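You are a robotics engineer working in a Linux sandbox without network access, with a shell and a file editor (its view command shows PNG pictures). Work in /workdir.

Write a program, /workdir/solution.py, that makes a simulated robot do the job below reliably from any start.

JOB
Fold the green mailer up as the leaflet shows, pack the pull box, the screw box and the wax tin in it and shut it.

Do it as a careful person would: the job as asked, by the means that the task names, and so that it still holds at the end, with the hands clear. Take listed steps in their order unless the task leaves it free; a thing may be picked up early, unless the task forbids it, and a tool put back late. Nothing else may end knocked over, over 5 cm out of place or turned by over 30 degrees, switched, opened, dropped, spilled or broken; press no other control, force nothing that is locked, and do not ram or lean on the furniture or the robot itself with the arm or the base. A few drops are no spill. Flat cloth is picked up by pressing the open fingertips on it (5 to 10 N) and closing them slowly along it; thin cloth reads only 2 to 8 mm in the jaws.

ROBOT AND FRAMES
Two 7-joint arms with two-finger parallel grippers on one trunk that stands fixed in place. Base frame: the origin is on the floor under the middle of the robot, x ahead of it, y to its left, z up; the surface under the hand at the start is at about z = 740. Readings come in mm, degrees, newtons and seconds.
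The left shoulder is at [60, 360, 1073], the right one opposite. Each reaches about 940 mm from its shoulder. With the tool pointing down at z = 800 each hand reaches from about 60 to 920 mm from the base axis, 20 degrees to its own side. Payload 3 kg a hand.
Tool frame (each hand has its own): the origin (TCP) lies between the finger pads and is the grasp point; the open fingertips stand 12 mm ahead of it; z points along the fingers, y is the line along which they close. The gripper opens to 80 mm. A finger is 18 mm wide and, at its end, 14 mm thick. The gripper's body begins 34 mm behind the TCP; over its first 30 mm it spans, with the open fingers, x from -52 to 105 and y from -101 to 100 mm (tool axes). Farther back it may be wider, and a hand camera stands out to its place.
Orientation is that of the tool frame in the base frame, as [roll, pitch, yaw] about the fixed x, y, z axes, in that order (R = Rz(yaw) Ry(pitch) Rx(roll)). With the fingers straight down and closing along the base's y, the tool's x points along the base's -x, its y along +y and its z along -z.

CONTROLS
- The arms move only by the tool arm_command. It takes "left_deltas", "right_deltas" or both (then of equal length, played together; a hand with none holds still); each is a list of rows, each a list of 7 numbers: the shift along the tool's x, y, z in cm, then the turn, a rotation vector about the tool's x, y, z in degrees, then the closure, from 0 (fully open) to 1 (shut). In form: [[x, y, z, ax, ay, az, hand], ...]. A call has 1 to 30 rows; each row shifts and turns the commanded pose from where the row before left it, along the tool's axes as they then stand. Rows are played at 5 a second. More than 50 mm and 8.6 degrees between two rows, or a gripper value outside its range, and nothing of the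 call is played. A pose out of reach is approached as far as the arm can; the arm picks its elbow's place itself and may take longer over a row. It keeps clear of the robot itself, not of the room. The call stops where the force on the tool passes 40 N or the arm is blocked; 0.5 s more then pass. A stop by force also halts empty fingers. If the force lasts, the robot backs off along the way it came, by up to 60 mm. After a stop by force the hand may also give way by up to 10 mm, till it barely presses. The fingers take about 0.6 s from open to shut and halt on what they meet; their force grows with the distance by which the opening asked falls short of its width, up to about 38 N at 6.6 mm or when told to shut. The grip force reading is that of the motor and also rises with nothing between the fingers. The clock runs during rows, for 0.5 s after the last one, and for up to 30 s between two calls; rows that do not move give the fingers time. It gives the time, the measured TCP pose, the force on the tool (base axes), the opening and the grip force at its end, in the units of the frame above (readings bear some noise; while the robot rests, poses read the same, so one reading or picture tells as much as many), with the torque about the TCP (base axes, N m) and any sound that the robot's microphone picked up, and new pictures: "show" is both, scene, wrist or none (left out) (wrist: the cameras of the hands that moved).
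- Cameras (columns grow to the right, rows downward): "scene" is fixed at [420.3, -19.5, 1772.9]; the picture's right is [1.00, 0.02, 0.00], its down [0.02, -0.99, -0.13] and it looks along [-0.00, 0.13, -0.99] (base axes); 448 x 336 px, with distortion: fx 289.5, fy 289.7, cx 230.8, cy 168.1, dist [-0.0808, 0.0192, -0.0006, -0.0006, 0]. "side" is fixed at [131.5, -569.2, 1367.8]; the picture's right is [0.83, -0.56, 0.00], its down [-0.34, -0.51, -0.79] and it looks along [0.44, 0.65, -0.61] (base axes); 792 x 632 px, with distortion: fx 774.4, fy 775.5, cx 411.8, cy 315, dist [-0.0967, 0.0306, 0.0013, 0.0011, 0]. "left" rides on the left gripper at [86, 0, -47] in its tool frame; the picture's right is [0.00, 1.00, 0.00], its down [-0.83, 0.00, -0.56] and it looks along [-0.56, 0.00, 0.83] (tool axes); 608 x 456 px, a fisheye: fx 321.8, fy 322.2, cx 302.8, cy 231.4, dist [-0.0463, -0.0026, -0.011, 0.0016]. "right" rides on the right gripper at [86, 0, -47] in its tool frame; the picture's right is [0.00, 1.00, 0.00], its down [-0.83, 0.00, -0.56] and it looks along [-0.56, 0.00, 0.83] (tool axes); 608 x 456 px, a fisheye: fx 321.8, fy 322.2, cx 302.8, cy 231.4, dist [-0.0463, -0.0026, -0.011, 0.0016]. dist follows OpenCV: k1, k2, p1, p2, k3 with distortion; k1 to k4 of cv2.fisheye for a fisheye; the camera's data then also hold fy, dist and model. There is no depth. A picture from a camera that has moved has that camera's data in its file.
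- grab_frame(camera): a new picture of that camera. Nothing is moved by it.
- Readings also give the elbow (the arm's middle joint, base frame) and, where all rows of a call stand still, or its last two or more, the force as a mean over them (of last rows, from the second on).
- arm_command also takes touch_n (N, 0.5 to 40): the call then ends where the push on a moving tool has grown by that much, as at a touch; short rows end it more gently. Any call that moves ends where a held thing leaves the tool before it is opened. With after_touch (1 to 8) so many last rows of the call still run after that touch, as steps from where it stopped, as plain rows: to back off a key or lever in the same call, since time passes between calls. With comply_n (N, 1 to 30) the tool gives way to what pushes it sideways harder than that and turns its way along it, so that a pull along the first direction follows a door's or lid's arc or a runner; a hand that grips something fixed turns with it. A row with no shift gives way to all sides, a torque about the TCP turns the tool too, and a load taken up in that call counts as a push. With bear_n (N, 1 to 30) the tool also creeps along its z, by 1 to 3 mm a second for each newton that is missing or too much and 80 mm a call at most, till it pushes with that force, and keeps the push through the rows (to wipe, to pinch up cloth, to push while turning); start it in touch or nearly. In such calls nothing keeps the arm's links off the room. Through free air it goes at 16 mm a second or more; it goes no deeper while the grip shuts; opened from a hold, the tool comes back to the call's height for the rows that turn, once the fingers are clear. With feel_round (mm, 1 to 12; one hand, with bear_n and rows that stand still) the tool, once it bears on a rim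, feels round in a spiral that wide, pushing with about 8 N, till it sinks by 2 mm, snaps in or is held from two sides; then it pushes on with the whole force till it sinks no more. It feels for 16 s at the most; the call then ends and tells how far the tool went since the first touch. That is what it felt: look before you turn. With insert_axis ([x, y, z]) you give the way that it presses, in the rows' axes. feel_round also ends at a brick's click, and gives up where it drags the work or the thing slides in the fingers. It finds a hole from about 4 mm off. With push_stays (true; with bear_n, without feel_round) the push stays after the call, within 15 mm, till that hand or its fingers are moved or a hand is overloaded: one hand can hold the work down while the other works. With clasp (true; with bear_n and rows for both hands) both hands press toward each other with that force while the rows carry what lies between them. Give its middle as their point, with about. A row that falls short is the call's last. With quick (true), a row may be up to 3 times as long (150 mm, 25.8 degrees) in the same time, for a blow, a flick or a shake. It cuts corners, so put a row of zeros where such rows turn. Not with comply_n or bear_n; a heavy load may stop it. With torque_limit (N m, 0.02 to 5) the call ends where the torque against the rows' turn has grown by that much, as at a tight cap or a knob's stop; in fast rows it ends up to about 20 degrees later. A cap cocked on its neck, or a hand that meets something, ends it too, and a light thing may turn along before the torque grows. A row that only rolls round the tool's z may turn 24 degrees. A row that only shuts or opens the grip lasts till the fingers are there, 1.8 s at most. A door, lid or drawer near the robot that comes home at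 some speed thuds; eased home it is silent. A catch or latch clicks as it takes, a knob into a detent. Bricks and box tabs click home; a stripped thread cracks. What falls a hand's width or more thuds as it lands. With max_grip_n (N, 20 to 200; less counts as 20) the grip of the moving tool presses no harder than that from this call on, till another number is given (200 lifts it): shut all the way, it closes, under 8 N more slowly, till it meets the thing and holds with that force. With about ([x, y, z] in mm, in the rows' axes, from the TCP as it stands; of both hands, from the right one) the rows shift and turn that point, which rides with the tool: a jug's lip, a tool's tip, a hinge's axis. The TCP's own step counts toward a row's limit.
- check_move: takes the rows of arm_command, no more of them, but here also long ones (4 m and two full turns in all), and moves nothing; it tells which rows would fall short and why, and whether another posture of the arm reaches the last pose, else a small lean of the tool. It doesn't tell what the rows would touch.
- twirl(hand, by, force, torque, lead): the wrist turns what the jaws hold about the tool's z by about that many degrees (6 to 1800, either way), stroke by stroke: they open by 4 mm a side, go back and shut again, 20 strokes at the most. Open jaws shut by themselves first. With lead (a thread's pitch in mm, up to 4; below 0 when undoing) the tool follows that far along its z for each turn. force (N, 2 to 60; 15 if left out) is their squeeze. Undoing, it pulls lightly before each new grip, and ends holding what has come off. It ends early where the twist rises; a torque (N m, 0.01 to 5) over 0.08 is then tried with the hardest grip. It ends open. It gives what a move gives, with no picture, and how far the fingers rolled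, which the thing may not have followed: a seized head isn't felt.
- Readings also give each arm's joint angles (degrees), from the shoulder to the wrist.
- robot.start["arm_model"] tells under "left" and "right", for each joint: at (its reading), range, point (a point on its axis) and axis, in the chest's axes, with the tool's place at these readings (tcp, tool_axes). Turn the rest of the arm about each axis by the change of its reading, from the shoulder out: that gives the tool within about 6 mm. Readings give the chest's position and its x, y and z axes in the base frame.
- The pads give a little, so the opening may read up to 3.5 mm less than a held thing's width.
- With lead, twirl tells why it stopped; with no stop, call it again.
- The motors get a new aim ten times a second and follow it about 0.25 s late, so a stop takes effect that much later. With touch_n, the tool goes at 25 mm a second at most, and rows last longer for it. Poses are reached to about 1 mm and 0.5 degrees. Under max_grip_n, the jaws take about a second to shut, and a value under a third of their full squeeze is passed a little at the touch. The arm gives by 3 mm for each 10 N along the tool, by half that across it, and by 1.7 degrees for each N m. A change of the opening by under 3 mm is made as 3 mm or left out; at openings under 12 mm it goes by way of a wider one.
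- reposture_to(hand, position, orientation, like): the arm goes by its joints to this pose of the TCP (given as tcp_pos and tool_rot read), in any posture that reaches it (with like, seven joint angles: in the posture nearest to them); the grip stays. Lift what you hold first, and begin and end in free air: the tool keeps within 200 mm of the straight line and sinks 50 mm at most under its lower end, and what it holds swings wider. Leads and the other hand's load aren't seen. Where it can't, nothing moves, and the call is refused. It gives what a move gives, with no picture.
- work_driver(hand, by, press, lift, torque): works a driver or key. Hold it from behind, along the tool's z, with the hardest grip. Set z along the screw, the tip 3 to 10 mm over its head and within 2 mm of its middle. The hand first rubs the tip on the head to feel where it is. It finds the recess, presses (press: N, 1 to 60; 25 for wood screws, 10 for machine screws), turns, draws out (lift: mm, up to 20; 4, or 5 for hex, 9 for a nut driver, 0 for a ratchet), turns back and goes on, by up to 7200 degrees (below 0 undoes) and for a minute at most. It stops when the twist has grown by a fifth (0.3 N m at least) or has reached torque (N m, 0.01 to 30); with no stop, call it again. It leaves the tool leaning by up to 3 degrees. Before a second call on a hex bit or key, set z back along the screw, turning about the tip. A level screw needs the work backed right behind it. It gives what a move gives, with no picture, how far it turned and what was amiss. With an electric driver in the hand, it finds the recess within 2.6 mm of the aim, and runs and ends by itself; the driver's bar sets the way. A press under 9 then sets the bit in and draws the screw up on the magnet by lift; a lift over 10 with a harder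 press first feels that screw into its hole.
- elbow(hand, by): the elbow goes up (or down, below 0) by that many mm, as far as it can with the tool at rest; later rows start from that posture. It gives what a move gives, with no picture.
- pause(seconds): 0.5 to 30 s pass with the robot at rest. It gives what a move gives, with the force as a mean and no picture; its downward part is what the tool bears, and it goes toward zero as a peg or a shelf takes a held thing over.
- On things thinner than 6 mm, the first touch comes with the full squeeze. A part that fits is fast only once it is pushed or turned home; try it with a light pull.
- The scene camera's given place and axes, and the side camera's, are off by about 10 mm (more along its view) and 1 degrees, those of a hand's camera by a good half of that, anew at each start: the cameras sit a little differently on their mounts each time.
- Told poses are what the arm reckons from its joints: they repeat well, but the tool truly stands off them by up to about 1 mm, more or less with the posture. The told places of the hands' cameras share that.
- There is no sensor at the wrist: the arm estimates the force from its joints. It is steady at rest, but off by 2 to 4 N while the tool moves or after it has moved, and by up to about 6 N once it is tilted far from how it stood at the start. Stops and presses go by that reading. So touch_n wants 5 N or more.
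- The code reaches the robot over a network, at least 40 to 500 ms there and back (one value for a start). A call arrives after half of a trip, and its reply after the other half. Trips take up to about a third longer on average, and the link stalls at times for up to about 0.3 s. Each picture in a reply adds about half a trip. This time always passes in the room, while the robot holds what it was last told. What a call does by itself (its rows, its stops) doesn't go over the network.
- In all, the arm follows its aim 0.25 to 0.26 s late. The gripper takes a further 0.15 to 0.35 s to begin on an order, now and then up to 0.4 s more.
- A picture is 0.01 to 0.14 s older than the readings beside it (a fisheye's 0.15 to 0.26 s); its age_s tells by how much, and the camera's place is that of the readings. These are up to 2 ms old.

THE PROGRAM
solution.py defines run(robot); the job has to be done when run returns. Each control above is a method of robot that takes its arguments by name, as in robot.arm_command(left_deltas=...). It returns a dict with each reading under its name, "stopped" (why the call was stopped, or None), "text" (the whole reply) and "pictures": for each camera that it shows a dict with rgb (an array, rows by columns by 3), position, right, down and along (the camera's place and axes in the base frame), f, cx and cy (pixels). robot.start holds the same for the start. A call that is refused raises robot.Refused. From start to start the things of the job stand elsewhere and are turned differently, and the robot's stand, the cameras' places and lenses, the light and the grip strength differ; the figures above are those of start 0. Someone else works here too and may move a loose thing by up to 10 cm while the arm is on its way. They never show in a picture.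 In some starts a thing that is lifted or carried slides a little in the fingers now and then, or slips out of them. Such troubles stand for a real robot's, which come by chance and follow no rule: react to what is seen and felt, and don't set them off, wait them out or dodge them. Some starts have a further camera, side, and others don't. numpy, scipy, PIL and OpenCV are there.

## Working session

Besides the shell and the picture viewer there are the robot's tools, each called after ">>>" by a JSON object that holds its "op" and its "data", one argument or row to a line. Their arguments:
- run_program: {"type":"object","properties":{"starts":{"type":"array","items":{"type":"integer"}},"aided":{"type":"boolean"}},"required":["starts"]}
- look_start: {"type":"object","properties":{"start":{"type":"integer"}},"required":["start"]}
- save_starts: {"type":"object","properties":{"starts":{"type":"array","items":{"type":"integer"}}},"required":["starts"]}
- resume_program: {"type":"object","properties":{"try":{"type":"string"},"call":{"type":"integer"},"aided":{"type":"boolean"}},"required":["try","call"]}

Start 0 reads:
time_s: 0.0
left_tcp_pos: [482.5, 222.1, 1017.5]
left_tool_rot: [179.9, -0.1, -180.0]
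left_force: [0.0, 0.0, 0.0]
left_torque: [0.0, 0.0, 0.0]
left_width: 80.0
left_grip_force: 0.1
left_joint angles: [9.8, -13.9, 8.2, 142.3, 2.5, 51.6, 16.1]
left_elbow: [61.1, 347.9, 1399.2]
right_tcp_pos: [631.2, -235.2, 1044.1]
right_tool_rot: [-180.0, -0.1, 180.0]
right_force: [0.0, 0.0, 0.0]
right_torque: [0.0, 0.0, 0.0]
right_width: 80.0
right_grip_force: 0.0
right_joint angles: [7.7, 7.7, 4.7, 112.8, -0.7, 59.5, 12.8]
right_elbow: [182.0, -335.9, 1375.0]
chest position: [-0.0, 0.0, 1073.0]
chest axes: [[1.0, 0.0004, 0.0], [-0.0004, 1.0, 0.0], [0.0, 0.0, 1.0]]
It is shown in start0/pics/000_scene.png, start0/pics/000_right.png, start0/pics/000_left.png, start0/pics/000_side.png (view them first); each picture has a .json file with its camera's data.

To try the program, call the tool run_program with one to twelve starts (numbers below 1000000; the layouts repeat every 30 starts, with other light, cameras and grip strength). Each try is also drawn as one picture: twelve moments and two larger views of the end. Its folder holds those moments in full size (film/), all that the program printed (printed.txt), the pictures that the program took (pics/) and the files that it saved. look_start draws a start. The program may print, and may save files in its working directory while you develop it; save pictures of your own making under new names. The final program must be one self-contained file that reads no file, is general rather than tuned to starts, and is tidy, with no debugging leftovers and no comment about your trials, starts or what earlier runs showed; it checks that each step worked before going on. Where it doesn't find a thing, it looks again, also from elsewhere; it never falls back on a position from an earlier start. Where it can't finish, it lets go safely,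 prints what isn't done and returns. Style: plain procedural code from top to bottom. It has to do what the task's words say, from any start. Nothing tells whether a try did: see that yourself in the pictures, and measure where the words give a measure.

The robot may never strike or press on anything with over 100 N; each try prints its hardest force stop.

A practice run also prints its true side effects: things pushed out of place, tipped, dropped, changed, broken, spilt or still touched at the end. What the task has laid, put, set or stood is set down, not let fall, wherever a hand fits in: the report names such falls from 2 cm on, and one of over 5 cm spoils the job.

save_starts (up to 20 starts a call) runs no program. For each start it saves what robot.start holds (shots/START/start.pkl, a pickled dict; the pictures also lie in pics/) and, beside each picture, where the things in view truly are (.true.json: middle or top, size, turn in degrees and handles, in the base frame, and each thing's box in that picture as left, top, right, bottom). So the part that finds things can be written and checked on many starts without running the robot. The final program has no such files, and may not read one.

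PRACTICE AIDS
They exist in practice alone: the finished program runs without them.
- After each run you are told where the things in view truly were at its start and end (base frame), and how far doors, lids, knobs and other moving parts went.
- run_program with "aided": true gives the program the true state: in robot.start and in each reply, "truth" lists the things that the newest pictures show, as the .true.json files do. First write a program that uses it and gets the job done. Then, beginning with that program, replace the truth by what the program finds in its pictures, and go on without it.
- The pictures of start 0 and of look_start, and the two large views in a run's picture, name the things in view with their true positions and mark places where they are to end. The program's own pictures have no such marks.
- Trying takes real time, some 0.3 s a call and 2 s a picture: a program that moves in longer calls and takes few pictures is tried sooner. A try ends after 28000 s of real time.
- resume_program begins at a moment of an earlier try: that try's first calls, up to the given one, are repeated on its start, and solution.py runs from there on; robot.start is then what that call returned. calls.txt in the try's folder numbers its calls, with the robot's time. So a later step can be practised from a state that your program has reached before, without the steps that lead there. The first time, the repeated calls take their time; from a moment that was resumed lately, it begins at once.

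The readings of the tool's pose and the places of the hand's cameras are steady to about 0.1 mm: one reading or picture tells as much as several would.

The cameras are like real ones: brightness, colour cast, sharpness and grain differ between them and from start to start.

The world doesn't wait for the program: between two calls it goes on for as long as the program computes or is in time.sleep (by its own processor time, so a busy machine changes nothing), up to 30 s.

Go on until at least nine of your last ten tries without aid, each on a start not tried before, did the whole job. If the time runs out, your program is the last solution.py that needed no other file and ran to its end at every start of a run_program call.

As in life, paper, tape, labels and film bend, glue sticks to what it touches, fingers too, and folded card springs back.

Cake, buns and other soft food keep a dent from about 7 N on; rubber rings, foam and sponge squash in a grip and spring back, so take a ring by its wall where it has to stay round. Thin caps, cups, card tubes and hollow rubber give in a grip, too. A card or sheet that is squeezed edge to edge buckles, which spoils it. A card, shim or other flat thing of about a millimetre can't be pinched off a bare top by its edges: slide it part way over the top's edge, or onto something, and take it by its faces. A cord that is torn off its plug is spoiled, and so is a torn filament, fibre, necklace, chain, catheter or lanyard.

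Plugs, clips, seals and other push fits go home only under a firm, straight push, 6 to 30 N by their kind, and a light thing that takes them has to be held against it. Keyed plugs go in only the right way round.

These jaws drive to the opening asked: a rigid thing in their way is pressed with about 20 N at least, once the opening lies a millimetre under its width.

```bash
cd /workdir; ls -laR . | head -60; for f in start0/pics/*.json; do echo $f; cat $f; echo; done; nproc; free -g; python3 -c "import cv2, scipy, numpy, sys; print(cv2.__version__, scipy.__version__, numpy.__version__, sys.version)"; pip list 2>/dev/null
```

```text
.:
total 16
drwxr-xr-x  4 agent agent 4096 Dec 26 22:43 .
drwxr-xr-x 22 root  root  4096 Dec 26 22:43 ..
drwxr-xr-x  2 agent agent 4096 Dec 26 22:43 pics
drwxr-xr-x  3 agent agent 4096 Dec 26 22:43 start0

./pics:
total 8
drwxr-xr-x 2 agent agent 4096 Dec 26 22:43 .
drwxr-xr-x 4 agent agent 4096 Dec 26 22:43 ..

./start0:
total 12
drwxr-xr-x 3 agent agent 4096 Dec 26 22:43 .
drwxr-xr-x 4 agent agent 4096 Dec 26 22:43 ..
drwxr-xr-x 2 agent agent 4096 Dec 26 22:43 pics

./start0/pics:
total 1600
drwxr-xr-x 2 agent agent   4096 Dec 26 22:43 .
drwxr-xr-x 3 agent agent   4096 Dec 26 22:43 ..
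-rw-r--r-- 1 agent agent    267 Jan  1  1970 000_left.json
-rw-r--r-- 1 agent agent 369653 Jan  1  1970 000_left.png
-rw-r--r-- 1 agent agent    272 Jan  1  1970 000_right.json
-rw-r--r-- 1 agent agent 347218 Jan  1  1970 000_right.png
-rw-r--r-- 1 agent agent    275 Jan  1  1970 000_scene.json
-rw-r--r-- 1 agent agent 246922 Jan  1  1970 000_scene.png
-rw-r--r-- 1 agent agent    275 Jan  1  1970 000_side.json
-rw-r--r-- 1 agent agent 639712 Jan  1  1970 000_side.png
start0/pics/000_left.json
{"position": [397.3, 222.8, 1065.0], "right": [0.0, 1.0, 0.0008], "down": [0.8286, -0.0004, 0.5598], "along": [0.5598, 0.0006, -0.8286], "f": 321.8, "cx": 302.8, "cy": 231.4, "fy": 322.2, "dist": [-0.0463, -0.0026, -0.011, 0.0016], "model": "fisheye", "age_s": 0.215}
start0/pics/000_right.json
{"position": [545.9, -235.8, 1091.3], "right": [-0.0008, 1.0, -0.0006], "down": [0.8282, 0.001, 0.5604], "along": [0.5604, -0.0001, -0.8282], "f": 321.8, "cx": 302.8, "cy": 231.4, "fy": 322.2, "dist": [-0.0463, -0.0026, -0.011, 0.0016], "model": "fisheye", "age_s": 0.194}
start0/pics/000_scene.json
{"position": [420.3, -19.5, 1772.9], "right": [0.9999, 0.0158, 0.0], "down": [0.0157, -0.9912, -0.1316], "along": [-0.0021, 0.1316, -0.9913], "f": 289.5, "cx": 230.8, "cy": 168.1, "fy": 289.7, "dist": [-0.0808, 0.0192, -0.0006, -0.0006, 0], "model": "radial", "age_s": 0.099}
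start0/pics/000_side.json
{"position": [131.5, -569.2, 1367.8], "right": [0.8297, -0.5582, 0.0], "down": [-0.3429, -0.5097, -0.7891], "along": [0.4405, 0.6547, -0.6143], "f": 774.4, "cx": 411.8, "cy": 315.0, "fy": 775.5, "dist": [-0.0967, 0.0306, 0.0013, 0.0011, 0], "model": "radial", "age_s": 0.092}
2
               total        used        free      shared  buff/cache   available
Mem:               3           0           3           0           0           3
Swap:              0           0           0
4.12.0 1.16.1 2.3.5 3.13.15 (main, Aug  5 2026, 12:25:43) [GCC 15.3.0]
```

View /workdir/start0/pics/000_scene.png

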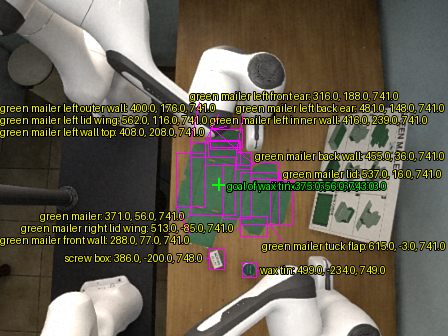

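View /workdir/start0/pics/000_side.png

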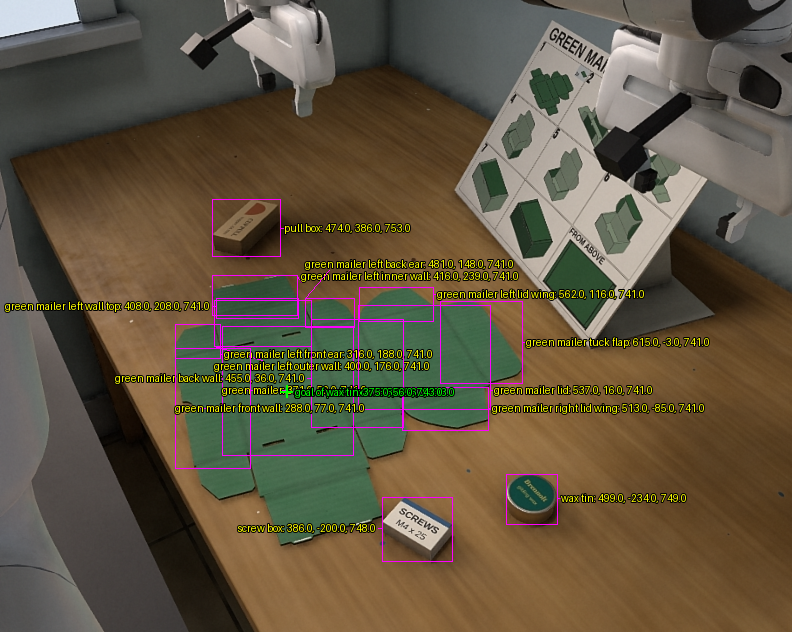

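View /workdir/start0/pics/000_left.png

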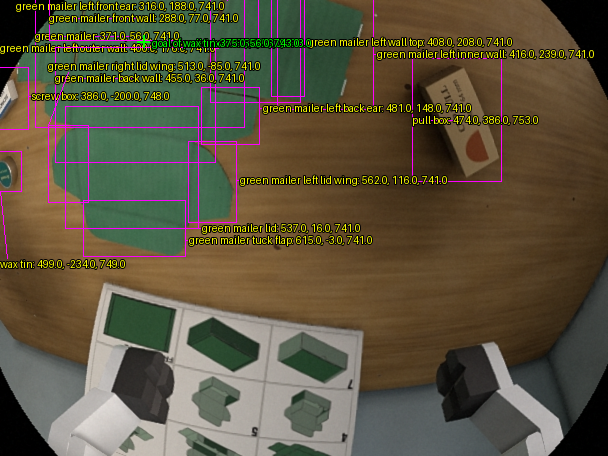

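View /workdir/start0/pics/000_right.png

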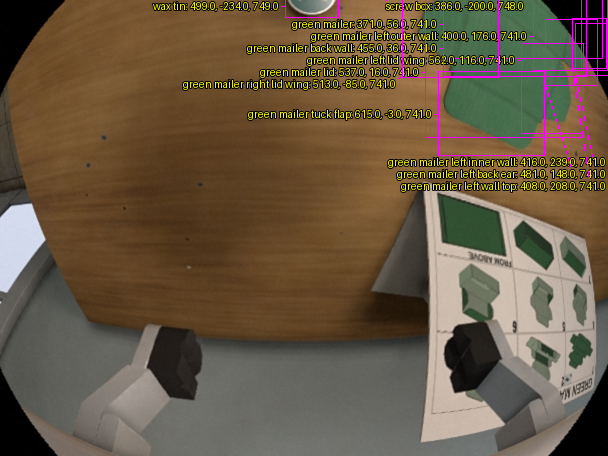

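>>> {"op": "save_starts", "data": {
  "starts": [0,1,2,3,4,5,6,7,8,9,10,11,12,13,14,15,16,17,18,19]
}}

```text
shots/0: start.pkl, pics/000_scene.true.json, pics/000_right.true.json, pics/000_left.true.json, pics/000_side.true.json
shots/1: start.pkl, pics/000_scene.true.json, pics/000_right.true.json, pics/000_left.true.json, pics/000_side.true.json
shots/2: start.pkl, pics/000_scene.true.json, pics/000_right.true.json, pics/000_left.true.json, pics/000_side.true.json
shots/3: start.pkl, pics/000_scene.true.json, pics/000_right.true.json, pics/000_left.true.json, pics/000_side.true.json
shots/4: start.pkl, pics/000_scene.true.json, pics/000_right.true.json, pics/000_left.true.json, pics/000_side.true.json
shots/5: start.pkl, pics/000_scene.true.json, pics/000_right.true.json, pics/000_left.true.json, pics/000_side.true.json
shots/6: start.pkl, pics/000_scene.true.json, pics/000_right.true.json, pics/000_left.true.json, pics/000_side.true.json
shots/7: start.pkl, pics/000_scene.true.json, pics/000_right.true.json, pics/000_left.true.json, pics/000_side.true.json
shots/8: start.pkl, pics/000_scene.true.json, pics/000_right.true.json, pics/000_left.true.json, pics/000_side.true.json
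shots/9: start.pkl, pics/000_scene.true.json, pics/000_right.true.json, pics/000_left.true.json, pics/000_side.true.json
shots/10: start.pkl, pics/000_scene.true.json, pics/000_right.true.json, pics/000_left.true.json, pics/000_side.true.json
shots/11: start.pkl, pics/000_scene.true.json, pics/000_right.true.json, pics/000_left.true.json, pics/000_side.true.json
shots/12: start.pkl, pics/000_scene.true.json, pics/000_right.true.json, pics/000_left.true.json, pics/000_side.true.json
shots/13: start.pkl, pics/000_scene.true.json, pics/000_right.true.json, pics/000_left.true.json, pics/000_side.true.json
shots/14: start.pkl, pics/000_scene.true.json, pics/000_right.true.json, pics/000_left.true.json, pics/000_side.true.json
shots/15: start.pkl, pics/000_scene.true.json, pics/000_right.true.json, pics/000_left.true.json, pics/000_side.true.json
shots/16: start.pkl, pics/000_scene.true.json, pics/000_right.true.json, pics/000_left.true.json, pics/000_side.true.json
shots/17: start.pkl, pics/000_scene.true.json, pics/000_right.true.json, pics/000_left.true.json, pics/000_side.true.json
shots/18: start.pkl, pics/000_scene.true.json, pics/000_right.true.json, pics/000_left.true.json, pics/000_side.true.json
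shots/19: start.pkl, pics/000_scene.true.json, pics/000_right.true.json, pics/000_left.true.json, pics/000_side.true.json
```

>>> {"op": "save_starts", "data": {
  "starts": [20,21,22,23,24,25,26,27,28,29]
}}

```text
shots/20: start.pkl, pics/000_scene.true.json, pics/000_right.true.json, pics/000_left.true.json, pics/000_side.true.json
shots/21: start.pkl, pics/000_scene.true.json, pics/000_right.true.json, pics/000_left.true.json, pics/000_side.true.json
shots/22: start.pkl, pics/000_scene.true.json, pics/000_right.true.json, pics/000_left.true.json, pics/000_side.true.json
shots/23: start.pkl, pics/000_scene.true.json, pics/000_right.true.json, pics/000_left.true.json, pics/000_side.true.json
shots/24: start.pkl, pics/000_scene.true.json, pics/000_right.true.json, pics/000_left.true.json, pics/000_side.true.json
shots/25: start.pkl, pics/000_scene.true.json, pics/000_right.true.json, pics/000_left.true.json, pics/000_side.true.json
shots/26: start.pkl, pics/000_scene.true.json, pics/000_right.true.json, pics/000_left.true.json, pics/000_side.true.json
shots/27: start.pkl, pics/000_scene.true.json, pics/000_right.true.json, pics/000_left.true.json, pics/000_side.true.json
shots/28: start.pkl, pics/000_scene.true.json, pics/000_right.true.json, pics/000_left.true.json, pics/000_side.true.json
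shots/29: start.pkl, pics/000_scene.true.json, pics/000_right.true.json, pics/000_left.true.json, pics/000_side.true.json
```

```bash
cd /workdir; ls shots/0 shots/0/pics; cat shots/0/pics/000_side.true.json; python3 -c "
import pickle
s=pickle.load(open('shots/0/start.pkl','rb'))
for k,v in s.items():
    if k=='pictures':
        for c,p in v.items(): print(c,{a:(b if a!='rgb' else b.shape) for a,b in p.items()})
    else: print(k,v)
"
```

```text
shots/0:
pics
start.pkl

shots/0/pics:
000_left.json
000_left.png
000_left.true.json
000_right.json
000_right.png
000_right.true.json
000_scene.json
000_scene.png
000_scene.true.json
000_side.json
000_side.png
000_side.true.json
{"time_s": 0.0, "things": [{"name": "green mailer", "centre": [371.0, 56.0, 741.0], "size": [186.0, 113.0, 3.0], "yaw": -104.0, "tilt": 0, "foot_top_z": [740.0, 743.0], "box": [222, 326, 353, 455]}, {"name": "pull box", "centre": [474.0, 386.0, 753.0], "size": [110.0, 48.0, 27.0], "yaw": -145.0, "tilt": 0, "foot_top_z": [740.0, 767.0], "box": [212, 199, 280, 256]}, {"name": "green mailer inside", "top": [375.0, 56.0, 743.0], "size": [142.0, 86.0], "yaw": -104.0}, {"name": "screw box", "centre": [386.0, -200.0, 748.0], "size": [56.0, 36.0, 17.0], "yaw": -69.0, "tilt": 0, "foot_top_z": [740.0, 757.0], "box": [382, 497, 452, 561]}, {"name": "wax tin", "centre": [499.0, -234.0, 749.0], "size": [49.0, 49.0, 18.0], "yaw": -90.0, "tilt": 0, "foot_top_z": [740.0, 758.0], "box": [506, 474, 557, 524]}, {"name": "green mailer left inner wall", "centre": [416.0, 239.0, 741.0], "handles": [[421.0, 260.0, 741.0]], "moves": "turns", "axis": [0.97, -0.24, 0.0], "pivot": [409.0, 211.0, 741.0], "now": 0.0, "shut_open": [90.0, 0.0], "box": [212, 275, 297, 315]}, {"name": "green mailer left back ear", "centre": [481.0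, 148.0, 741.0], "handles": [[482.0, 168.0, 741.0]], "moves": "turns", "axis": [0.97, -0.24, 0.0], "pivot": [477.0, 123.0, 741.0], "now": 0.0, "shut_open": [90.0, 0.0], "box": [305, 298, 354, 327]}, {"name": "green mailer left wall top", "centre": [408.0, 208.0, 741.0], "moves": "turns", "axis": [0.97, -0.24, 0.0], "pivot": [407.0, 204.0, 741.0], "now": 0.0, "shut_open": [90.0, 0.0], "box": [216, 298, 298, 318]}, {"name": "green mailer left outer wall", "centre": [400.0, 176.0, 741.0], "moves": "turns", "axis": [0.97, -0.24, 0.0], "pivot": [393.0, 147.0, 741.0], "now": -0.0, "shut_open": [90.0, 0.0], "box": [214, 300, 311, 346]}, {"name": "green mailer left lid wing", "centre": [562.0, 116.0, 741.0], "handles": [[578.0, 133.0, 741.0]], "moves": "turns", "axis": [0.97, -0.24, 0.0], "pivot": [555.0, 96.0, 741.0], "now": 0.0, "shut_open": [90.0, 0.0], "box": [359, 287, 433, 321]}, {"name": "green mailer left front ear", "centre": [316.0, 188.0, 741.0], "handles": [[325.0, 206.0, 741.0]], "moves": "turns", "axis": [0.97, -0.24, 0.0], "pivot": [308.0, 164.0, 741.0], "now": -0.0, "shut_open": [90.0, 0.0], "box": [175, 324, 220, 358]}, {"name": "green mailer back wall", "centre": [455.0, 36.0, 741.0], "moves": "turns", "axis": [-0.24, -0.97, 0.0], "pivot": [426.0, 43.0, 741.0], "now": -0.0, "shut_open": [90.0, 0.0], "box": [311, 319, 403, 427]}, {"name": "green mailer lid", "centre": [537.0, 16.0, 741.0], "moves": "turns", "axis": [-0.24, -0.97, 0.0], "pivot": [483.0, 29.0, 741.0], "now": -0.0, "shut_open": [90.0, 0.0], "box": [358, 305, 490, 409]}, {"name": "green mailer right lid wing", "centre": [513.0, -85.0, 741.0], "handles": [[519.0, -107.0, 741.0]], "moves": "turns", "axis": [-0.97, 0.24, 0.0], "pivot": [516.0, -63.0, 741.0], "now": 0.0, "shut_open": [90.0, 0.0], "box":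 [402, 387, 488, 430]}, {"name": "green mailer front wall", "centre": [288.0, 77.0, 741.0], "moves": "turns", "axis": [0.24, 0.97, 0.0], "pivot": [316.0, 70.0, 741.0], "now": 0.0, "shut_open": [90.0, 0.0], "box": [175, 348, 250, 468]}, {"name": "green mailer tuck flap", "centre": [615.0, -3.0, 741.0], "handles": [[633.0, -8.0, 741.0]], "moves": "turns", "axis": [-0.24, -0.97, 0.0], "pivot": [590.0, 3.0, 741.0], "now": -0.0, "shut_open": [90.0, 0.0], "box": [440, 301, 522, 383]}]}stopped None
text time_s: 0.0
left_tcp_pos: [482.5, 222.1, 1017.5]
left_tool_rot: [179.9, -0.1, -180.0]
left_force: [0.0, 0.0, 0.0]
left_torque: [0.0, 0.0, 0.0]
left_width: 80.0
left_grip_force: 0.1
left_joint angles: [9.8, -13.9, 8.2, 142.3, 2.5, 51.6, 16.1]
left_elbow: [61.1, 347.9, 1399.2]
right_tcp_pos: [631.2, -235.2, 1044.1]
right_tool_rot: [-180.0, -0.1, 180.0]
right_force: [0.0, 0.0, 0.0]
right_torque: [0.0, 0.0, 0.0]
right_width: 80.0
right_grip_force: 0.0
right_joint angles: [7.7, 7.7, 4.7, 112.8, -0.7, 59.5, 12.8]
right_elbow: [182.0, -335.9, 1375.0]
chest position: [-0.0, 0.0, 1073.0]
chest axes: [[1.0, 0.0004, 0.0], [-0.0004, 1.0, 0.0], [0.0, 0.0, 1.0]]
time_s 0.0
left_tcp_pos [482.5, 222.1, 1017.5]
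left_tool_rot [179.9, -0.1, -180.0]
left_force [0.0, 0.0, 0.0]
left_torque [0.0, 0.0, 0.0]
left_width 80.0
left_grip_force 0.1
left_joint angles [9.8, -13.9, 8.2, 142.3, 2.5, 51.6, 16.1]
left_elbow [61.1, 347.9, 1399.2]
right_tcp_pos [631.2, -235.2, 1044.1]
right_tool_rot [-180.0, -0.1, 180.0]
right_force [0.0, 0.0, 0.0]
right_torque [0.0, 0.0, 0.0]
right_width 80.0
right_grip_force 0.0
right_joint angles [7.7, 7.7, 4.7, 112.8, -0.7, 59.5, 12.8]
right_elbow [182.0, -335.9, 1375.0]
chest position [-0.0, 0.0, 1073.0]
chest axes [[1.0, 0.0004, 0.0], [-0.0004, 1.0, 0.0], [0.0, 0.0, 1.0]]
scene {'position': array([ 420.3,  -19.5, 1772.9]), 'right': array([0.9999, 0.0158, 0.    ]), 'down': array([ 0.0157, -0.9912, -0.1316]), 'along': array([-0.0021,  0.1316, -0.9913]), 'f': 289.5, 'cx': 230.8, 'cy': 168.1, 'fy': 289.7, 'dist': array([-0.0808,  0.0192, -0.0006, -0.0006,  0.    ]), 'model': 'radial', 'age_s': 0.099, 'rgb': (336, 448, 3)}
right {'position': array([ 545.9, -235.8, 1091.3]), 'right': array([-8.e-04,  1.e+00, -6.e-04]), 'down': array([0.8282, 0.001 , 0.5604]), 'along': array([ 5.604e-01, -1.000e-04, -8.282e-01]), 'f': 321.8, 'cx': 302.8, 'cy': 231.4, 'fy': 322.2, 'dist': array([-0.0463, -0.0026, -0.011 ,  0.0016]), 'model': 'fisheye', 'age_s': 0.194, 'rgb': (456, 608, 3)}
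left {'position': array([ 397.3,  222.8, 1065. ]), 'right': array([0.e+00, 1.e+00, 8.e-04]), 'down': array([ 8.286e-01, -4.000e-04,  5.598e-01]), 'along': array([ 5.598e-01,  6.000e-04, -8.286e-01]), 'f': 321.8, 'cx': 302.8, 'cy': 231.4, 'fy': 322.2, 'dist': array([-0.0463, -0.0026, -0.011 ,  0.0016]), 'model': 'fisheye', 'age_s': 0.215, 'rgb': (456, 608, 3)}
side {'position': array([ 131.5, -569.2, 1367.8]), 'right': array([ 0.8297, -0.5582,  0.    ]), 'down': array([-0.3429, -0.5097, -0.7891]), 'along': array([ 0.4405,  0.6547, -0.6143]), 'f': 774.4, 'cx': 411.8, 'cy': 315.0, 'fy': 775.5, 'dist': array([-0.0967,  0.0306,  0.0013,  0.0011,  0.    ]), 'model': 'radial', 'age_s': 0.092, 'rgb': (632, 792, 3)}
arm_model {'left': {'at': [9.77, -13.87, 8.21, 142.26, 2.47, 51.62, 16.13], 'range': [[-164.0, 164.0], [-99.0, 99.0], [-164.0, 164.0], [6.0, 174.0], [-164.0, 164.0], [-33.0, 179.0], [-209.0, 119.0]], 'point': [[60.0, 360.0, 0.0], [60.0, 360.0, 0.0], [-14.6, 372.8, 306.8], [61.5, 347.8, 326.4], [398.4, 246.3, 151.8], [398.4, 246.3, 151.8], [482.7, 221.9, 44.6]], 'axis': [[0.0, 0.0, -1.0], [0.1696, 0.9855, 0.0], [0.2362, -0.0407, -0.9708], [0.3044, 0.9519, 0.0342], [-0.7516, 0.218, 0.6226], [0.2789, 0.9603, 0.0005], [0.002, -0.0011, 1.0]], 'slides': [False, False, False, False, False, False, False], 'tcp': [482.5, 222.0, -55.4], 'tool_axes': [[-1.0, 0.0011, 0.002], [0.0011, 1.0, 0.0011], [-0.002, 0.0011, -1.0]]}, 'right': {'at': [7.75, 7.71, 4.73, 112.84, -0.74, 59.55, 12.82], 'range': [[-164.0, 164.0], [-99.0, 99.0], [-164.0, 164.0], [6.0, 174.0], [-164.0, 164.0], [-33.0, 179.0], [-209.0, 119.0]], 'point': [[60.0, -360.0, 0.0], [60.0, -360.0, 0.0], [102.0, -354.3, 313.1], [181.8, -336.6, 302.1], [545.5, -255.0, 178.1], [545.5, -255.0, 178.1], [631.2, -235.5, 71.0]], 'axis':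 [[0.0, 0.0, 1.0], [-0.1348, 0.9909, 0.0], [0.1329, 0.0181, 0.991], [-0.2153, 0.9765, 0.0111], [0.84, 0.1909, -0.5079], [-0.2217, 0.9751, -0.0001], [-0.0012, -0.0003, -1.0]], 'slides': [False, False, False, False, False, False, False], 'tcp': [631.0, -235.6, -29.0], 'tool_axes': [[-1.0, 0.0002, 0.0012], [0.0002, 1.0, -0.0003], [-0.0012, -0.0003, -1.0]]}}
```

View /workdir/shots/0/pics/000_side.png

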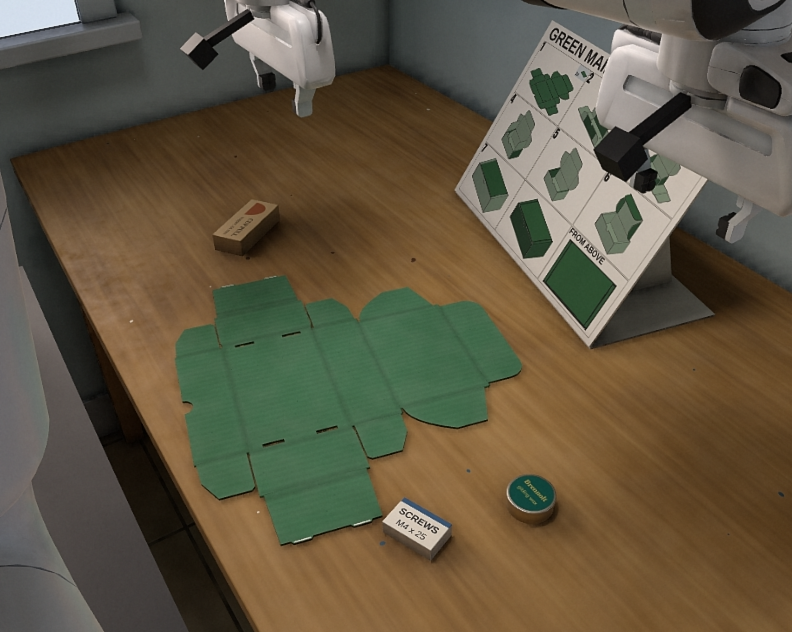

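```bash
cd /workdir; mkdir -p view; python3 -c "
import pickle, json, numpy as np, cv2, glob
ims=[]
for i in range(30):
    s=pickle.load(open(f'shots/{i}/start.pkl','rb'))
    th={}
    for f in glob.glob(f'shots/{i}/pics/*.true.json'):
        for t in json.load(open(f))['things']: th[t['name']]=t
    print(i, list(s['pictures']), s['left_tcp_pos'], s['right_tcp_pos'], s['chest position'])
    for n,t in th.items():
        if 'size' in t: print('    ',n,t.get('centre',t.get('top')),t['size'],t['yaw'])
    im=s['pictures']['scene']['rgb'][:,:,::-1].copy()
    cv2.putText(im,str(i),(5,25),0,1,(0,0,255),2)
    ims.append(im)
for k in range(2):
    rows=[np.hstack(ims[k*15+r*3:k*15+r*3+3]) for r in range(5)]
    cv2.imwrite(f'view/scenes{k}.png',np.vstack(rows))
"
```

```text
0 ['scene', 'right', 'left', 'side'] [482.5, 222.1, 1017.5] [631.2, -235.2, 1044.1] [-0.0, 0.0, 1073.0]
     green mailer [371.0, 56.0, 741.0] [186.0, 113.0, 3.0] -104.0
     pull box [474.0, 386.0, 753.0] [110.0, 48.0, 27.0] -145.0
     green mailer inside [375.0, 56.0, 743.0] [142.0, 86.0] -104.0
     screw box [386.0, -200.0, 748.0] [56.0, 36.0, 17.0] -69.0
     wax tin [499.0, -234.0, 749.0] [49.0, 49.0, 18.0] -90.0
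1 ['scene', 'right', 'left', 'side'] [499.5, 223.1, 1014.9] [524.1, -242.6, 1048.1] [0.1, -0.1, 1072.9]
     green mailer [431.0, 91.0, 741.0] [186.0, 113.0, 3.0] -60.0
     pull box [583.0, 342.0, 753.0] [110.0, 48.0, 27.0] 145.0
     green mailer inside [435.0, 93.0, 743.0] [142.0, 86.0] -60.0
     screw box [496.0, -276.0, 748.0] [56.0, 36.0, 17.0] -105.0
     wax tin [602.0, -302.0, 749.0] [49.0, 49.0, 18.0] -73.0
2 ['scene', 'right', 'left', 'side'] [554.2, 265.0, 994.3] [630.0, -288.7, 1052.1] [-0.0, 0.1, 1073.2]
     green mailer [380.0, 88.0, 741.0] [186.0, 113.0, 3.0] -95.0
     pull box [494.0, 335.0, 753.0] [110.0, 48.0, 27.0] -100.0
     green mailer inside [384.0, 88.0, 743.0] [142.0, 86.0] -95.0
     screw box [386.0, -291.0, 748.0] [56.0, 36.0, 17.0] -98.0
     wax tin [480.0, -307.0, 749.0] [49.0, 49.0, 18.0] -96.0
     mailer leaflet [824.0, 32.0, 873.0] [420.0, 193.0, 265.0] -97.0
3 ['scene', 'right', 'left', 'side'] [518.0, 187.6, 1079.1] [538.0, -219.9, 1034.5] [-0.2, -0.1, 1073.0]
     green mailer [380.0, 25.0, 741.0] [186.0, 113.0, 3.0] -63.0
     pull box [516.0, 303.0, 753.0] [110.0, 48.0, 27.0] 109.0
     green mailer inside [384.0, 27.0, 743.0] [142.0, 86.0] -63.0
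     screw box [409.0, -283.0, 748.0] [56.0, 36.0, 17.0] -119.0
     wax tin [553.0, -294.0, 749.0] [49.0, 49.0, 18.0] -89.0
4 ['scene', 'right', 'left', 'side'] [611.9, 260.9, 1061.7] [627.5, -281.4, 1026.4] [0.1, 0.2, 1073.0]
     green mailer [406.0, 10.0, 741.0] [186.0, 113.0, 3.0] -68.0
     pull box [518.0, 380.0, 753.0] [110.0, 48.0, 27.0] 152.0
     green mailer inside [410.0, 11.0, 743.0] [142.0, 86.0] -68.0
     screw box [431.0, -293.0, 748.0] [56.0, 36.0, 17.0] -62.0
     wax tin [542.0, -294.0, 749.0] [49.0, 49.0, 18.0] -64.0
     mailer leaflet [825.0, 48.0, 873.0] [420.0, 193.0, 265.0] -91.0
5 ['scene', 'right', 'left', 'side'] [642.3, 258.1, 1006.9] [585.3, -239.1, 981.7] [0.0, 0.0, 1072.7]
     green mailer [530.0, 63.0, 741.0] [186.0, 113.0, 3.0] -91.0
     pull box [690.0, 393.0, 753.0] [110.0, 48.0, 27.0] 155.0
     green mailer inside [534.0, 63.0, 743.0] [142.0, 86.0] -91.0
     screw box [587.0, -278.0, 748.0] [56.0, 36.0, 17.0] -101.0
     wax tin [677.0, -294.0, 749.0] [49.0, 49.0, 18.0] -102.0
6 ['scene', 'right', 'left', 'side'] [609.8, 112.2, 1064.6] [612.6, -307.3, 1034.1] [0.0, 0.1, 1073.2]
     green mailer [381.0, 13.0, 741.0] [186.0, 113.0, 3.0] -62.0
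     pull box [520.0, 282.0, 753.0] [110.0, 48.0, 27.0] 177.0
     green mailer inside [384.0, 15.0, 743.0] [142.0, 86.0] -62.0
     screw box [458.0, -366.0, 748.0] [56.0, 36.0, 17.0] -109.0
     wax tin [548.0, -325.0, 749.0] [49.0, 49.0, 18.0] -118.0
     mailer leaflet [879.0, -81.0, 873.0] [420.0, 193.0, 265.0] -74.0
7 ['scene', 'right', 'left', 'side'] [446.6, 290.3, 988.2] [572.9, -205.5, 995.1] [0.1, -0.0, 1072.9]
     green mailer [447.0, 100.0, 741.0] [186.0, 113.0, 3.0] -78.0
     pull box [538.0, 493.0, 753.0] [110.0, 48.0, 27.0] 164.0
     green mailer inside [451.0, 101.0, 743.0] [142.0, 86.0] -78.0
     screw box [440.0, -199.0, 748.0] [56.0, 36.0, 17.0] -87.0
     wax tin [578.0, -189.0, 749.0] [49.0, 49.0, 18.0] -92.0
8 ['scene', 'right', 'left', 'side'] [610.0, 135.0, 1049.2] [464.2, -235.0, 1076.1] [-0.1, -0.1, 1073.0]
     green mailer [382.0, -23.0, 741.0] [186.0, 113.0, 3.0] -127.0
     pull box [504.0, 282.0, 753.0] [110.0, 48.0, 27.0] -158.0
     green mailer inside [385.0, -25.0, 743.0] [142.0, 86.0] -127.0
     screw box [437.0, -303.0, 748.0] [56.0, 36.0, 17.0] -70.0
     wax tin [553.0, -327.0, 749.0] [49.0, 49.0, 18.0] -75.0
     mailer leaflet [833.0, -72.0, 873.0] [420.0, 193.0, 265.0] -92.0
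9 ['scene', 'right', 'left', 'side'] [600.0, 262.3, 1011.7] [614.2, -241.0, 1074.8] [-0.0, 0.1, 1072.9]
     green mailer [381.0, 79.0, 741.0] [186.0, 113.0, 3.0] -118.0
     pull box [496.0, 419.0, 753.0] [110.0, 48.0, 27.0] -63.0
     green mailer inside [385.0, 77.0, 743.0] [142.0, 86.0] -118.0
     screw box [425.0, -209.0, 748.0] [56.0, 36.0, 17.0] -102.0
     wax tin [503.0, -251.0, 749.0] [49.0, 49.0, 18.0] -99.0
     mailer leaflet [820.0, -5.0, 873.0] [420.0, 193.0, 265.0] -93.0
10 ['scene', 'right', 'left', 'side'] [540.8, 208.7, 1050.8] [531.2, -211.5, 977.1] [0.1, 0.0, 1072.9]
     green mailer [401.0, 71.0, 741.0] [186.0, 113.0, 3.0] -73.0
     pull box [488.0, 305.0, 753.0] [110.0, 48.0, 27.0] -92.0
     green mailer inside [405.0, 72.0, 743.0] [142.0, 86.0] -73.0
     screw box [379.0, -254.0, 748.0] [56.0, 36.0, 17.0] -94.0
     wax tin [527.0, -278.0, 749.0] [49.0, 49.0, 18.0] -89.0
11 ['scene', 'right', 'left', 'side'] [482.5, 50.4, 1033.8] [399.1, -335.9, 991.3] [0.0, -0.1, 1073.0]
     green mailer [469.0, -113.0, 741.0] [186.0, 113.0, 3.0] -105.0
     pull box [550.0, 231.0, 753.0] [110.0, 48.0, 27.0] -53.0
     green mailer inside [473.0, -114.0, 743.0] [142.0, 86.0] -105.0
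     screw box [434.0, -423.0, 748.0] [56.0, 36.0, 17.0] -94.0
     wax tin [542.0, -395.0, 749.0] [49.0, 49.0, 18.0] -104.0
12 ['scene', 'right', 'left', 'side'] [547.1, 269.6, 1004.2] [468.3, -222.3, 1075.7] [-0.1, -0.1, 1073.0]
     green mailer [399.0, 92.0, 741.0] [186.0, 113.0, 3.0] -86.0
     pull box [524.0, 343.0, 753.0] [110.0, 48.0, 27.0] -174.0
     green mailer inside [403.0, 92.0, 743.0] [142.0, 86.0] -86.0
     screw box [439.0, -258.0, 748.0] [56.0, 36.0, 17.0] -104.0
     wax tin [547.0, -245.0, 749.0] [49.0, 49.0, 18.0] -64.0
     mailer leaflet [830.0, 168.0, 873.0] [420.0, 193.0, 265.0] -93.0
13 ['scene', 'right', 'left', 'side'] [518.2, 124.8, 1064.8] [568.1, -351.9, 1038.2] [-0.0, -0.1, 1073.1]
     green mailer [383.0, -53.0, 741.0] [186.0, 113.0, 3.0] -120.0
     pull box [515.0, 230.0, 753.0] [110.0, 48.0, 27.0] 38.0
     green mailer inside [387.0, -54.0, 743.0] [142.0, 86.0] -120.0
     screw box [454.0, -373.0, 748.0] [56.0, 36.0, 17.0] -109.0
     wax tin [529.0, -337.0, 749.0] [49.0, 49.0, 18.0] -79.0
14 ['scene', 'right', 'left', 'side'] [508.1, 226.4, 1075.9] [638.8, -245.0, 1061.1] [-0.2, -0.0, 1073.0]
     green mailer [614.0, -21.0, 741.0] [186.0, 113.0, 3.0] -53.0
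     pull box [714.0, 364.0, 753.0] [110.0, 48.0, 27.0] -85.0
     green mailer inside [617.0, -19.0, 743.0] [142.0, 86.0] -53.0
     screw box [625.0, -254.0, 748.0] [56.0, 36.0, 17.0] -103.0
     wax tin [741.0, -304.0, 749.0] [49.0, 49.0, 18.0] -94.0
15 ['scene', 'right', 'left', 'side'] [564.6, 258.5, 1031.6] [612.2, -243.5, 974.8] [0.0, 0.1, 1073.2]
     green mailer [433.0, 64.0, 741.0] [186.0, 113.0, 3.0] 179.0
     pull box [490.0, 308.0, 753.0] [110.0, 48.0, 27.0] -169.0
     green mailer inside [433.0, 60.0, 743.0] [142.0, 86.0] 179.0
     screw box [407.0, -323.0, 748.0] [56.0, 36.0, 17.0] -111.0
     wax tin [493.0, -275.0, 749.0] [49.0, 49.0, 18.0] -98.0
16 ['scene', 'right', 'left', 'side'] [585.8, 295.8, 1066.5] [529.3, -149.2, 1026.2] [0.2, 0.1, 1072.9]
     green mailer [370.0, 44.0, 741.0] [186.0, 113.0, 3.0] -70.0
     pull box [499.0, 385.0, 753.0] [110.0, 48.0, 27.0] 75.0
     green mailer inside [373.0, 46.0, 743.0] [142.0, 86.0] -70.0
     screw box [388.0, -209.0, 748.0] [56.0, 36.0, 17.0] -108.0
     wax tin [503.0, -242.0, 749.0] [49.0, 49.0, 18.0] -63.0
     mailer leaflet [856.0, 153.0, 873.0] [420.0, 193.0, 265.0] -85.0
17 ['scene', 'right', 'left', 'side'] [653.5, 218.8, 1056.4] [545.5, -242.9, 983.0] [0.1, 0.0, 1073.1]
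     green mailer [420.0, 69.0, 741.0] [186.0, 113.0, 3.0] -115.0
     pull box [446.0, 342.0, 753.0] [110.0, 48.0, 27.0] 125.0
     green mailer inside [424.0, 67.0, 743.0] [142.0, 86.0] -115.0
     screw box [388.0, -276.0, 748.0] [56.0, 36.0, 17.0] -113.0
     wax tin [549.0, -277.0, 749.0] [49.0, 49.0, 18.0] -59.0
18 ['scene', 'right', 'left', 'side'] [478.2, 78.6, 1004.5] [533.2, -358.2, 1045.4] [0.2, -0.1, 1073.2]
     green mailer [487.0, -60.0, 741.0] [186.0, 113.0, 3.0] -120.0
     pull box [536.0, 219.0, 753.0] [110.0, 48.0, 27.0] 54.0
     green mailer inside [490.0, -62.0, 743.0] [142.0, 86.0] -120.0
     screw box [462.0, -362.0, 748.0] [56.0, 36.0, 17.0] -108.0
     wax tin [537.0, -336.0, 749.0] [49.0, 49.0, 18.0] -61.0
19 ['scene', 'right', 'left', 'side'] [496.6, 196.8, 1066.1] [548.2, -178.1, 1009.7] [-0.0, -0.0, 1073.2]
     green mailer [399.0, 36.0, 741.0] [186.0, 113.0, 3.0] -62.0
     pull box [549.0, 331.0, 753.0] [110.0, 48.0, 27.0] -115.0
     green mailer inside [402.0, 38.0, 743.0] [142.0, 86.0] -62.0
     screw box [492.0, -219.0, 748.0] [56.0, 36.0, 17.0] -74.0
     wax tin [578.0, -242.0, 749.0] [49.0, 49.0, 18.0] -76.0
20 ['scene', 'right', 'left', 'side'] [612.3, 254.0, 1029.3] [467.2, -225.5, 1069.8] [0.1, -0.1, 1072.9]
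     green mailer [454.0, 64.0, 741.0] [186.0, 113.0, 3.0] -88.0
     pull box [593.0, 388.0, 753.0] [110.0, 48.0, 27.0] -99.0
     green mailer inside [458.0, 64.0, 743.0] [142.0, 86.0] -88.0
     screw box [516.0, -310.0, 748.0] [56.0, 36.0, 17.0] -80.0
     wax tin [627.0, -297.0, 749.0] [49.0, 49.0, 18.0] -83.0
21 ['scene', 'right', 'left', 'side'] [493.5, 266.2, 1073.9] [653.6, -132.7, 1042.4] [-0.0, 0.0, 1073.0]
     green mailer [453.0, 147.0, 741.0] [186.0, 113.0, 3.0] -58.0
     pull box [617.0, 445.0, 753.0] [110.0, 48.0, 27.0] -144.0
     green mailer inside [457.0, 149.0, 743.0] [142.0, 86.0] -58.0
     screw box [492.0, -188.0, 748.0] [56.0, 36.0, 17.0] -61.0
     wax tin [616.0, -192.0, 749.0] [49.0, 49.0, 18.0] -64.0
22 ['scene', 'right', 'left', 'side'] [650.4, -5.7, 1078.0] [462.3, -480.4, 1000.6] [-0.2, 0.2, 1073.0]
     green mailer [372.0, -127.0, 741.0] [186.0, 113.0, 3.0] -82.0
     pull box [573.0, 185.0, 753.0] [110.0, 48.0, 27.0] 116.0
     green mailer inside [376.0, -127.0, 743.0] [142.0, 86.0] -82.0
     screw box [465.0, -359.0, 748.0] [56.0, 36.0, 17.0] -121.0
     wax tin [590.0, -409.0, 749.0] [49.0, 49.0, 18.0] -86.0
     mailer leaflet [864.0, -18.0, 873.0] [420.0, 193.0, 265.0] -108.0
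23 ['scene', 'right', 'left', 'side'] [440.3, 329.2, 1000.1] [592.8, -135.1, 1037.4] [-0.3, -0.1, 1072.9]
     green mailer [401.0, 143.0, 741.0] [186.0, 113.0, 3.0] -124.0
     pull box [463.0, 473.0, 753.0] [110.0, 48.0, 27.0] 74.0
     green mailer inside [405.0, 141.0, 743.0] [142.0, 86.0] -124.0
     screw box [408.0, -155.0, 748.0] [56.0, 36.0, 17.0] -56.0
     wax tin [493.0, -192.0, 749.0] [49.0, 49.0, 18.0] -94.0
24 ['scene', 'right', 'left', 'side'] [598.3, 159.6, 982.1] [580.0, -290.2, 986.0] [-0.1, 0.1, 1073.1]
     green mailer [440.0, 9.0, 741.0] [186.0, 113.0, 3.0] -126.0
     pull box [587.0, 313.0, 753.0] [110.0, 48.0, 27.0] 147.0
     green mailer inside [444.0, 7.0, 743.0] [142.0, 86.0] -126.0
     screw box [487.0, -327.0, 748.0] [56.0, 36.0, 17.0] -101.0
     wax tin [628.0, -272.0, 749.0] [49.0, 49.0, 18.0] -83.0
25 ['scene', 'right', 'left', 'side'] [531.6, 13.6, 1056.5] [471.4, -498.9, 1068.2] [0.0, 0.0, 1073.1]
     green mailer [421.0, -119.0, 741.0] [186.0, 113.0, 3.0] -57.0
     pull box [504.0, 175.0, 753.0] [110.0, 48.0, 27.0] -177.0
     green mailer inside [425.0, -117.0, 743.0] [142.0, 86.0] -57.0
     screw box [429.0, -419.0, 748.0] [56.0, 36.0, 17.0] -97.0
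     wax tin [496.0, -374.0, 749.0] [49.0, 49.0, 18.0] -107.0
     mailer leaflet [851.0, -13.0, 873.0] [420.0, 193.0, 265.0] -102.0
26 ['scene', 'right', 'left', 'side'] [409.1, 34.8, 1079.3] [465.7, -484.5, 992.6] [0.1, 0.0, 1073.1]
     green mailer [382.0, -146.0, 741.0] [186.0, 113.0, 3.0] -125.0
     pull box [461.0, 260.0, 753.0] [110.0, 48.0, 27.0] -4.0
     green mailer inside [386.0, -148.0, 743.0] [142.0, 86.0] -125.0
     screw box [406.0, -407.0, 748.0] [56.0, 36.0, 17.0] -91.0
     wax tin [522.0, -408.0, 749.0] [49.0, 49.0, 18.0] -72.0
27 ['scene', 'right', 'left', 'side'] [596.9, 250.1, 1067.2] [559.3, -231.4, 978.6] [-0.1, -0.1, 1072.9]
     green mailer [489.0, 20.0, 741.0] [186.0, 113.0, 3.0] -83.0
     pull box [583.0, 362.0, 753.0] [110.0, 48.0, 27.0] 29.0
     green mailer inside [493.0, 21.0, 743.0] [142.0, 86.0] -83.0
     screw box [514.0, -279.0, 748.0] [56.0, 36.0, 17.0] -102.0
     wax tin [613.0, -270.0, 749.0] [49.0, 49.0, 18.0] -86.0
28 ['scene', 'right', 'left', 'side'] [549.7, 310.2, 1032.4] [522.4, -121.0, 976.5] [0.1, -0.1, 1072.9]
     green mailer [512.0, 138.0, 741.0] [186.0, 113.0, 3.0] -60.0
     pull box [578.0, 398.0, 753.0] [110.0, 48.0, 27.0] 44.0
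     green mailer inside [516.0, 140.0, 743.0] [142.0, 86.0] -60.0
     screw box [492.0, -209.0, 748.0] [56.0, 36.0, 17.0] -60.0
     wax tin [645.0, -240.0, 749.0] [49.0, 49.0, 18.0] -106.0
29 ['scene', 'right', 'left', 'side'] [407.7, 50.9, 1068.2] [426.9, -437.7, 1024.7] [0.1, 0.0, 1072.9]
     green mailer [427.0, -127.0, 741.0] [186.0, 113.0, 3.0] -77.0
     pull box [527.0, 225.0, 753.0] [110.0, 48.0, 27.0] 112.0
     green mailer inside [431.0, -126.0, 743.0] [142.0, 86.0] -77.0
     screw box [464.0, -397.0, 748.0] [56.0, 36.0, 17.0] -86.0
     wax tin [531.0, -396.0, 749.0] [49.0, 49.0, 18.0] -80.0
```

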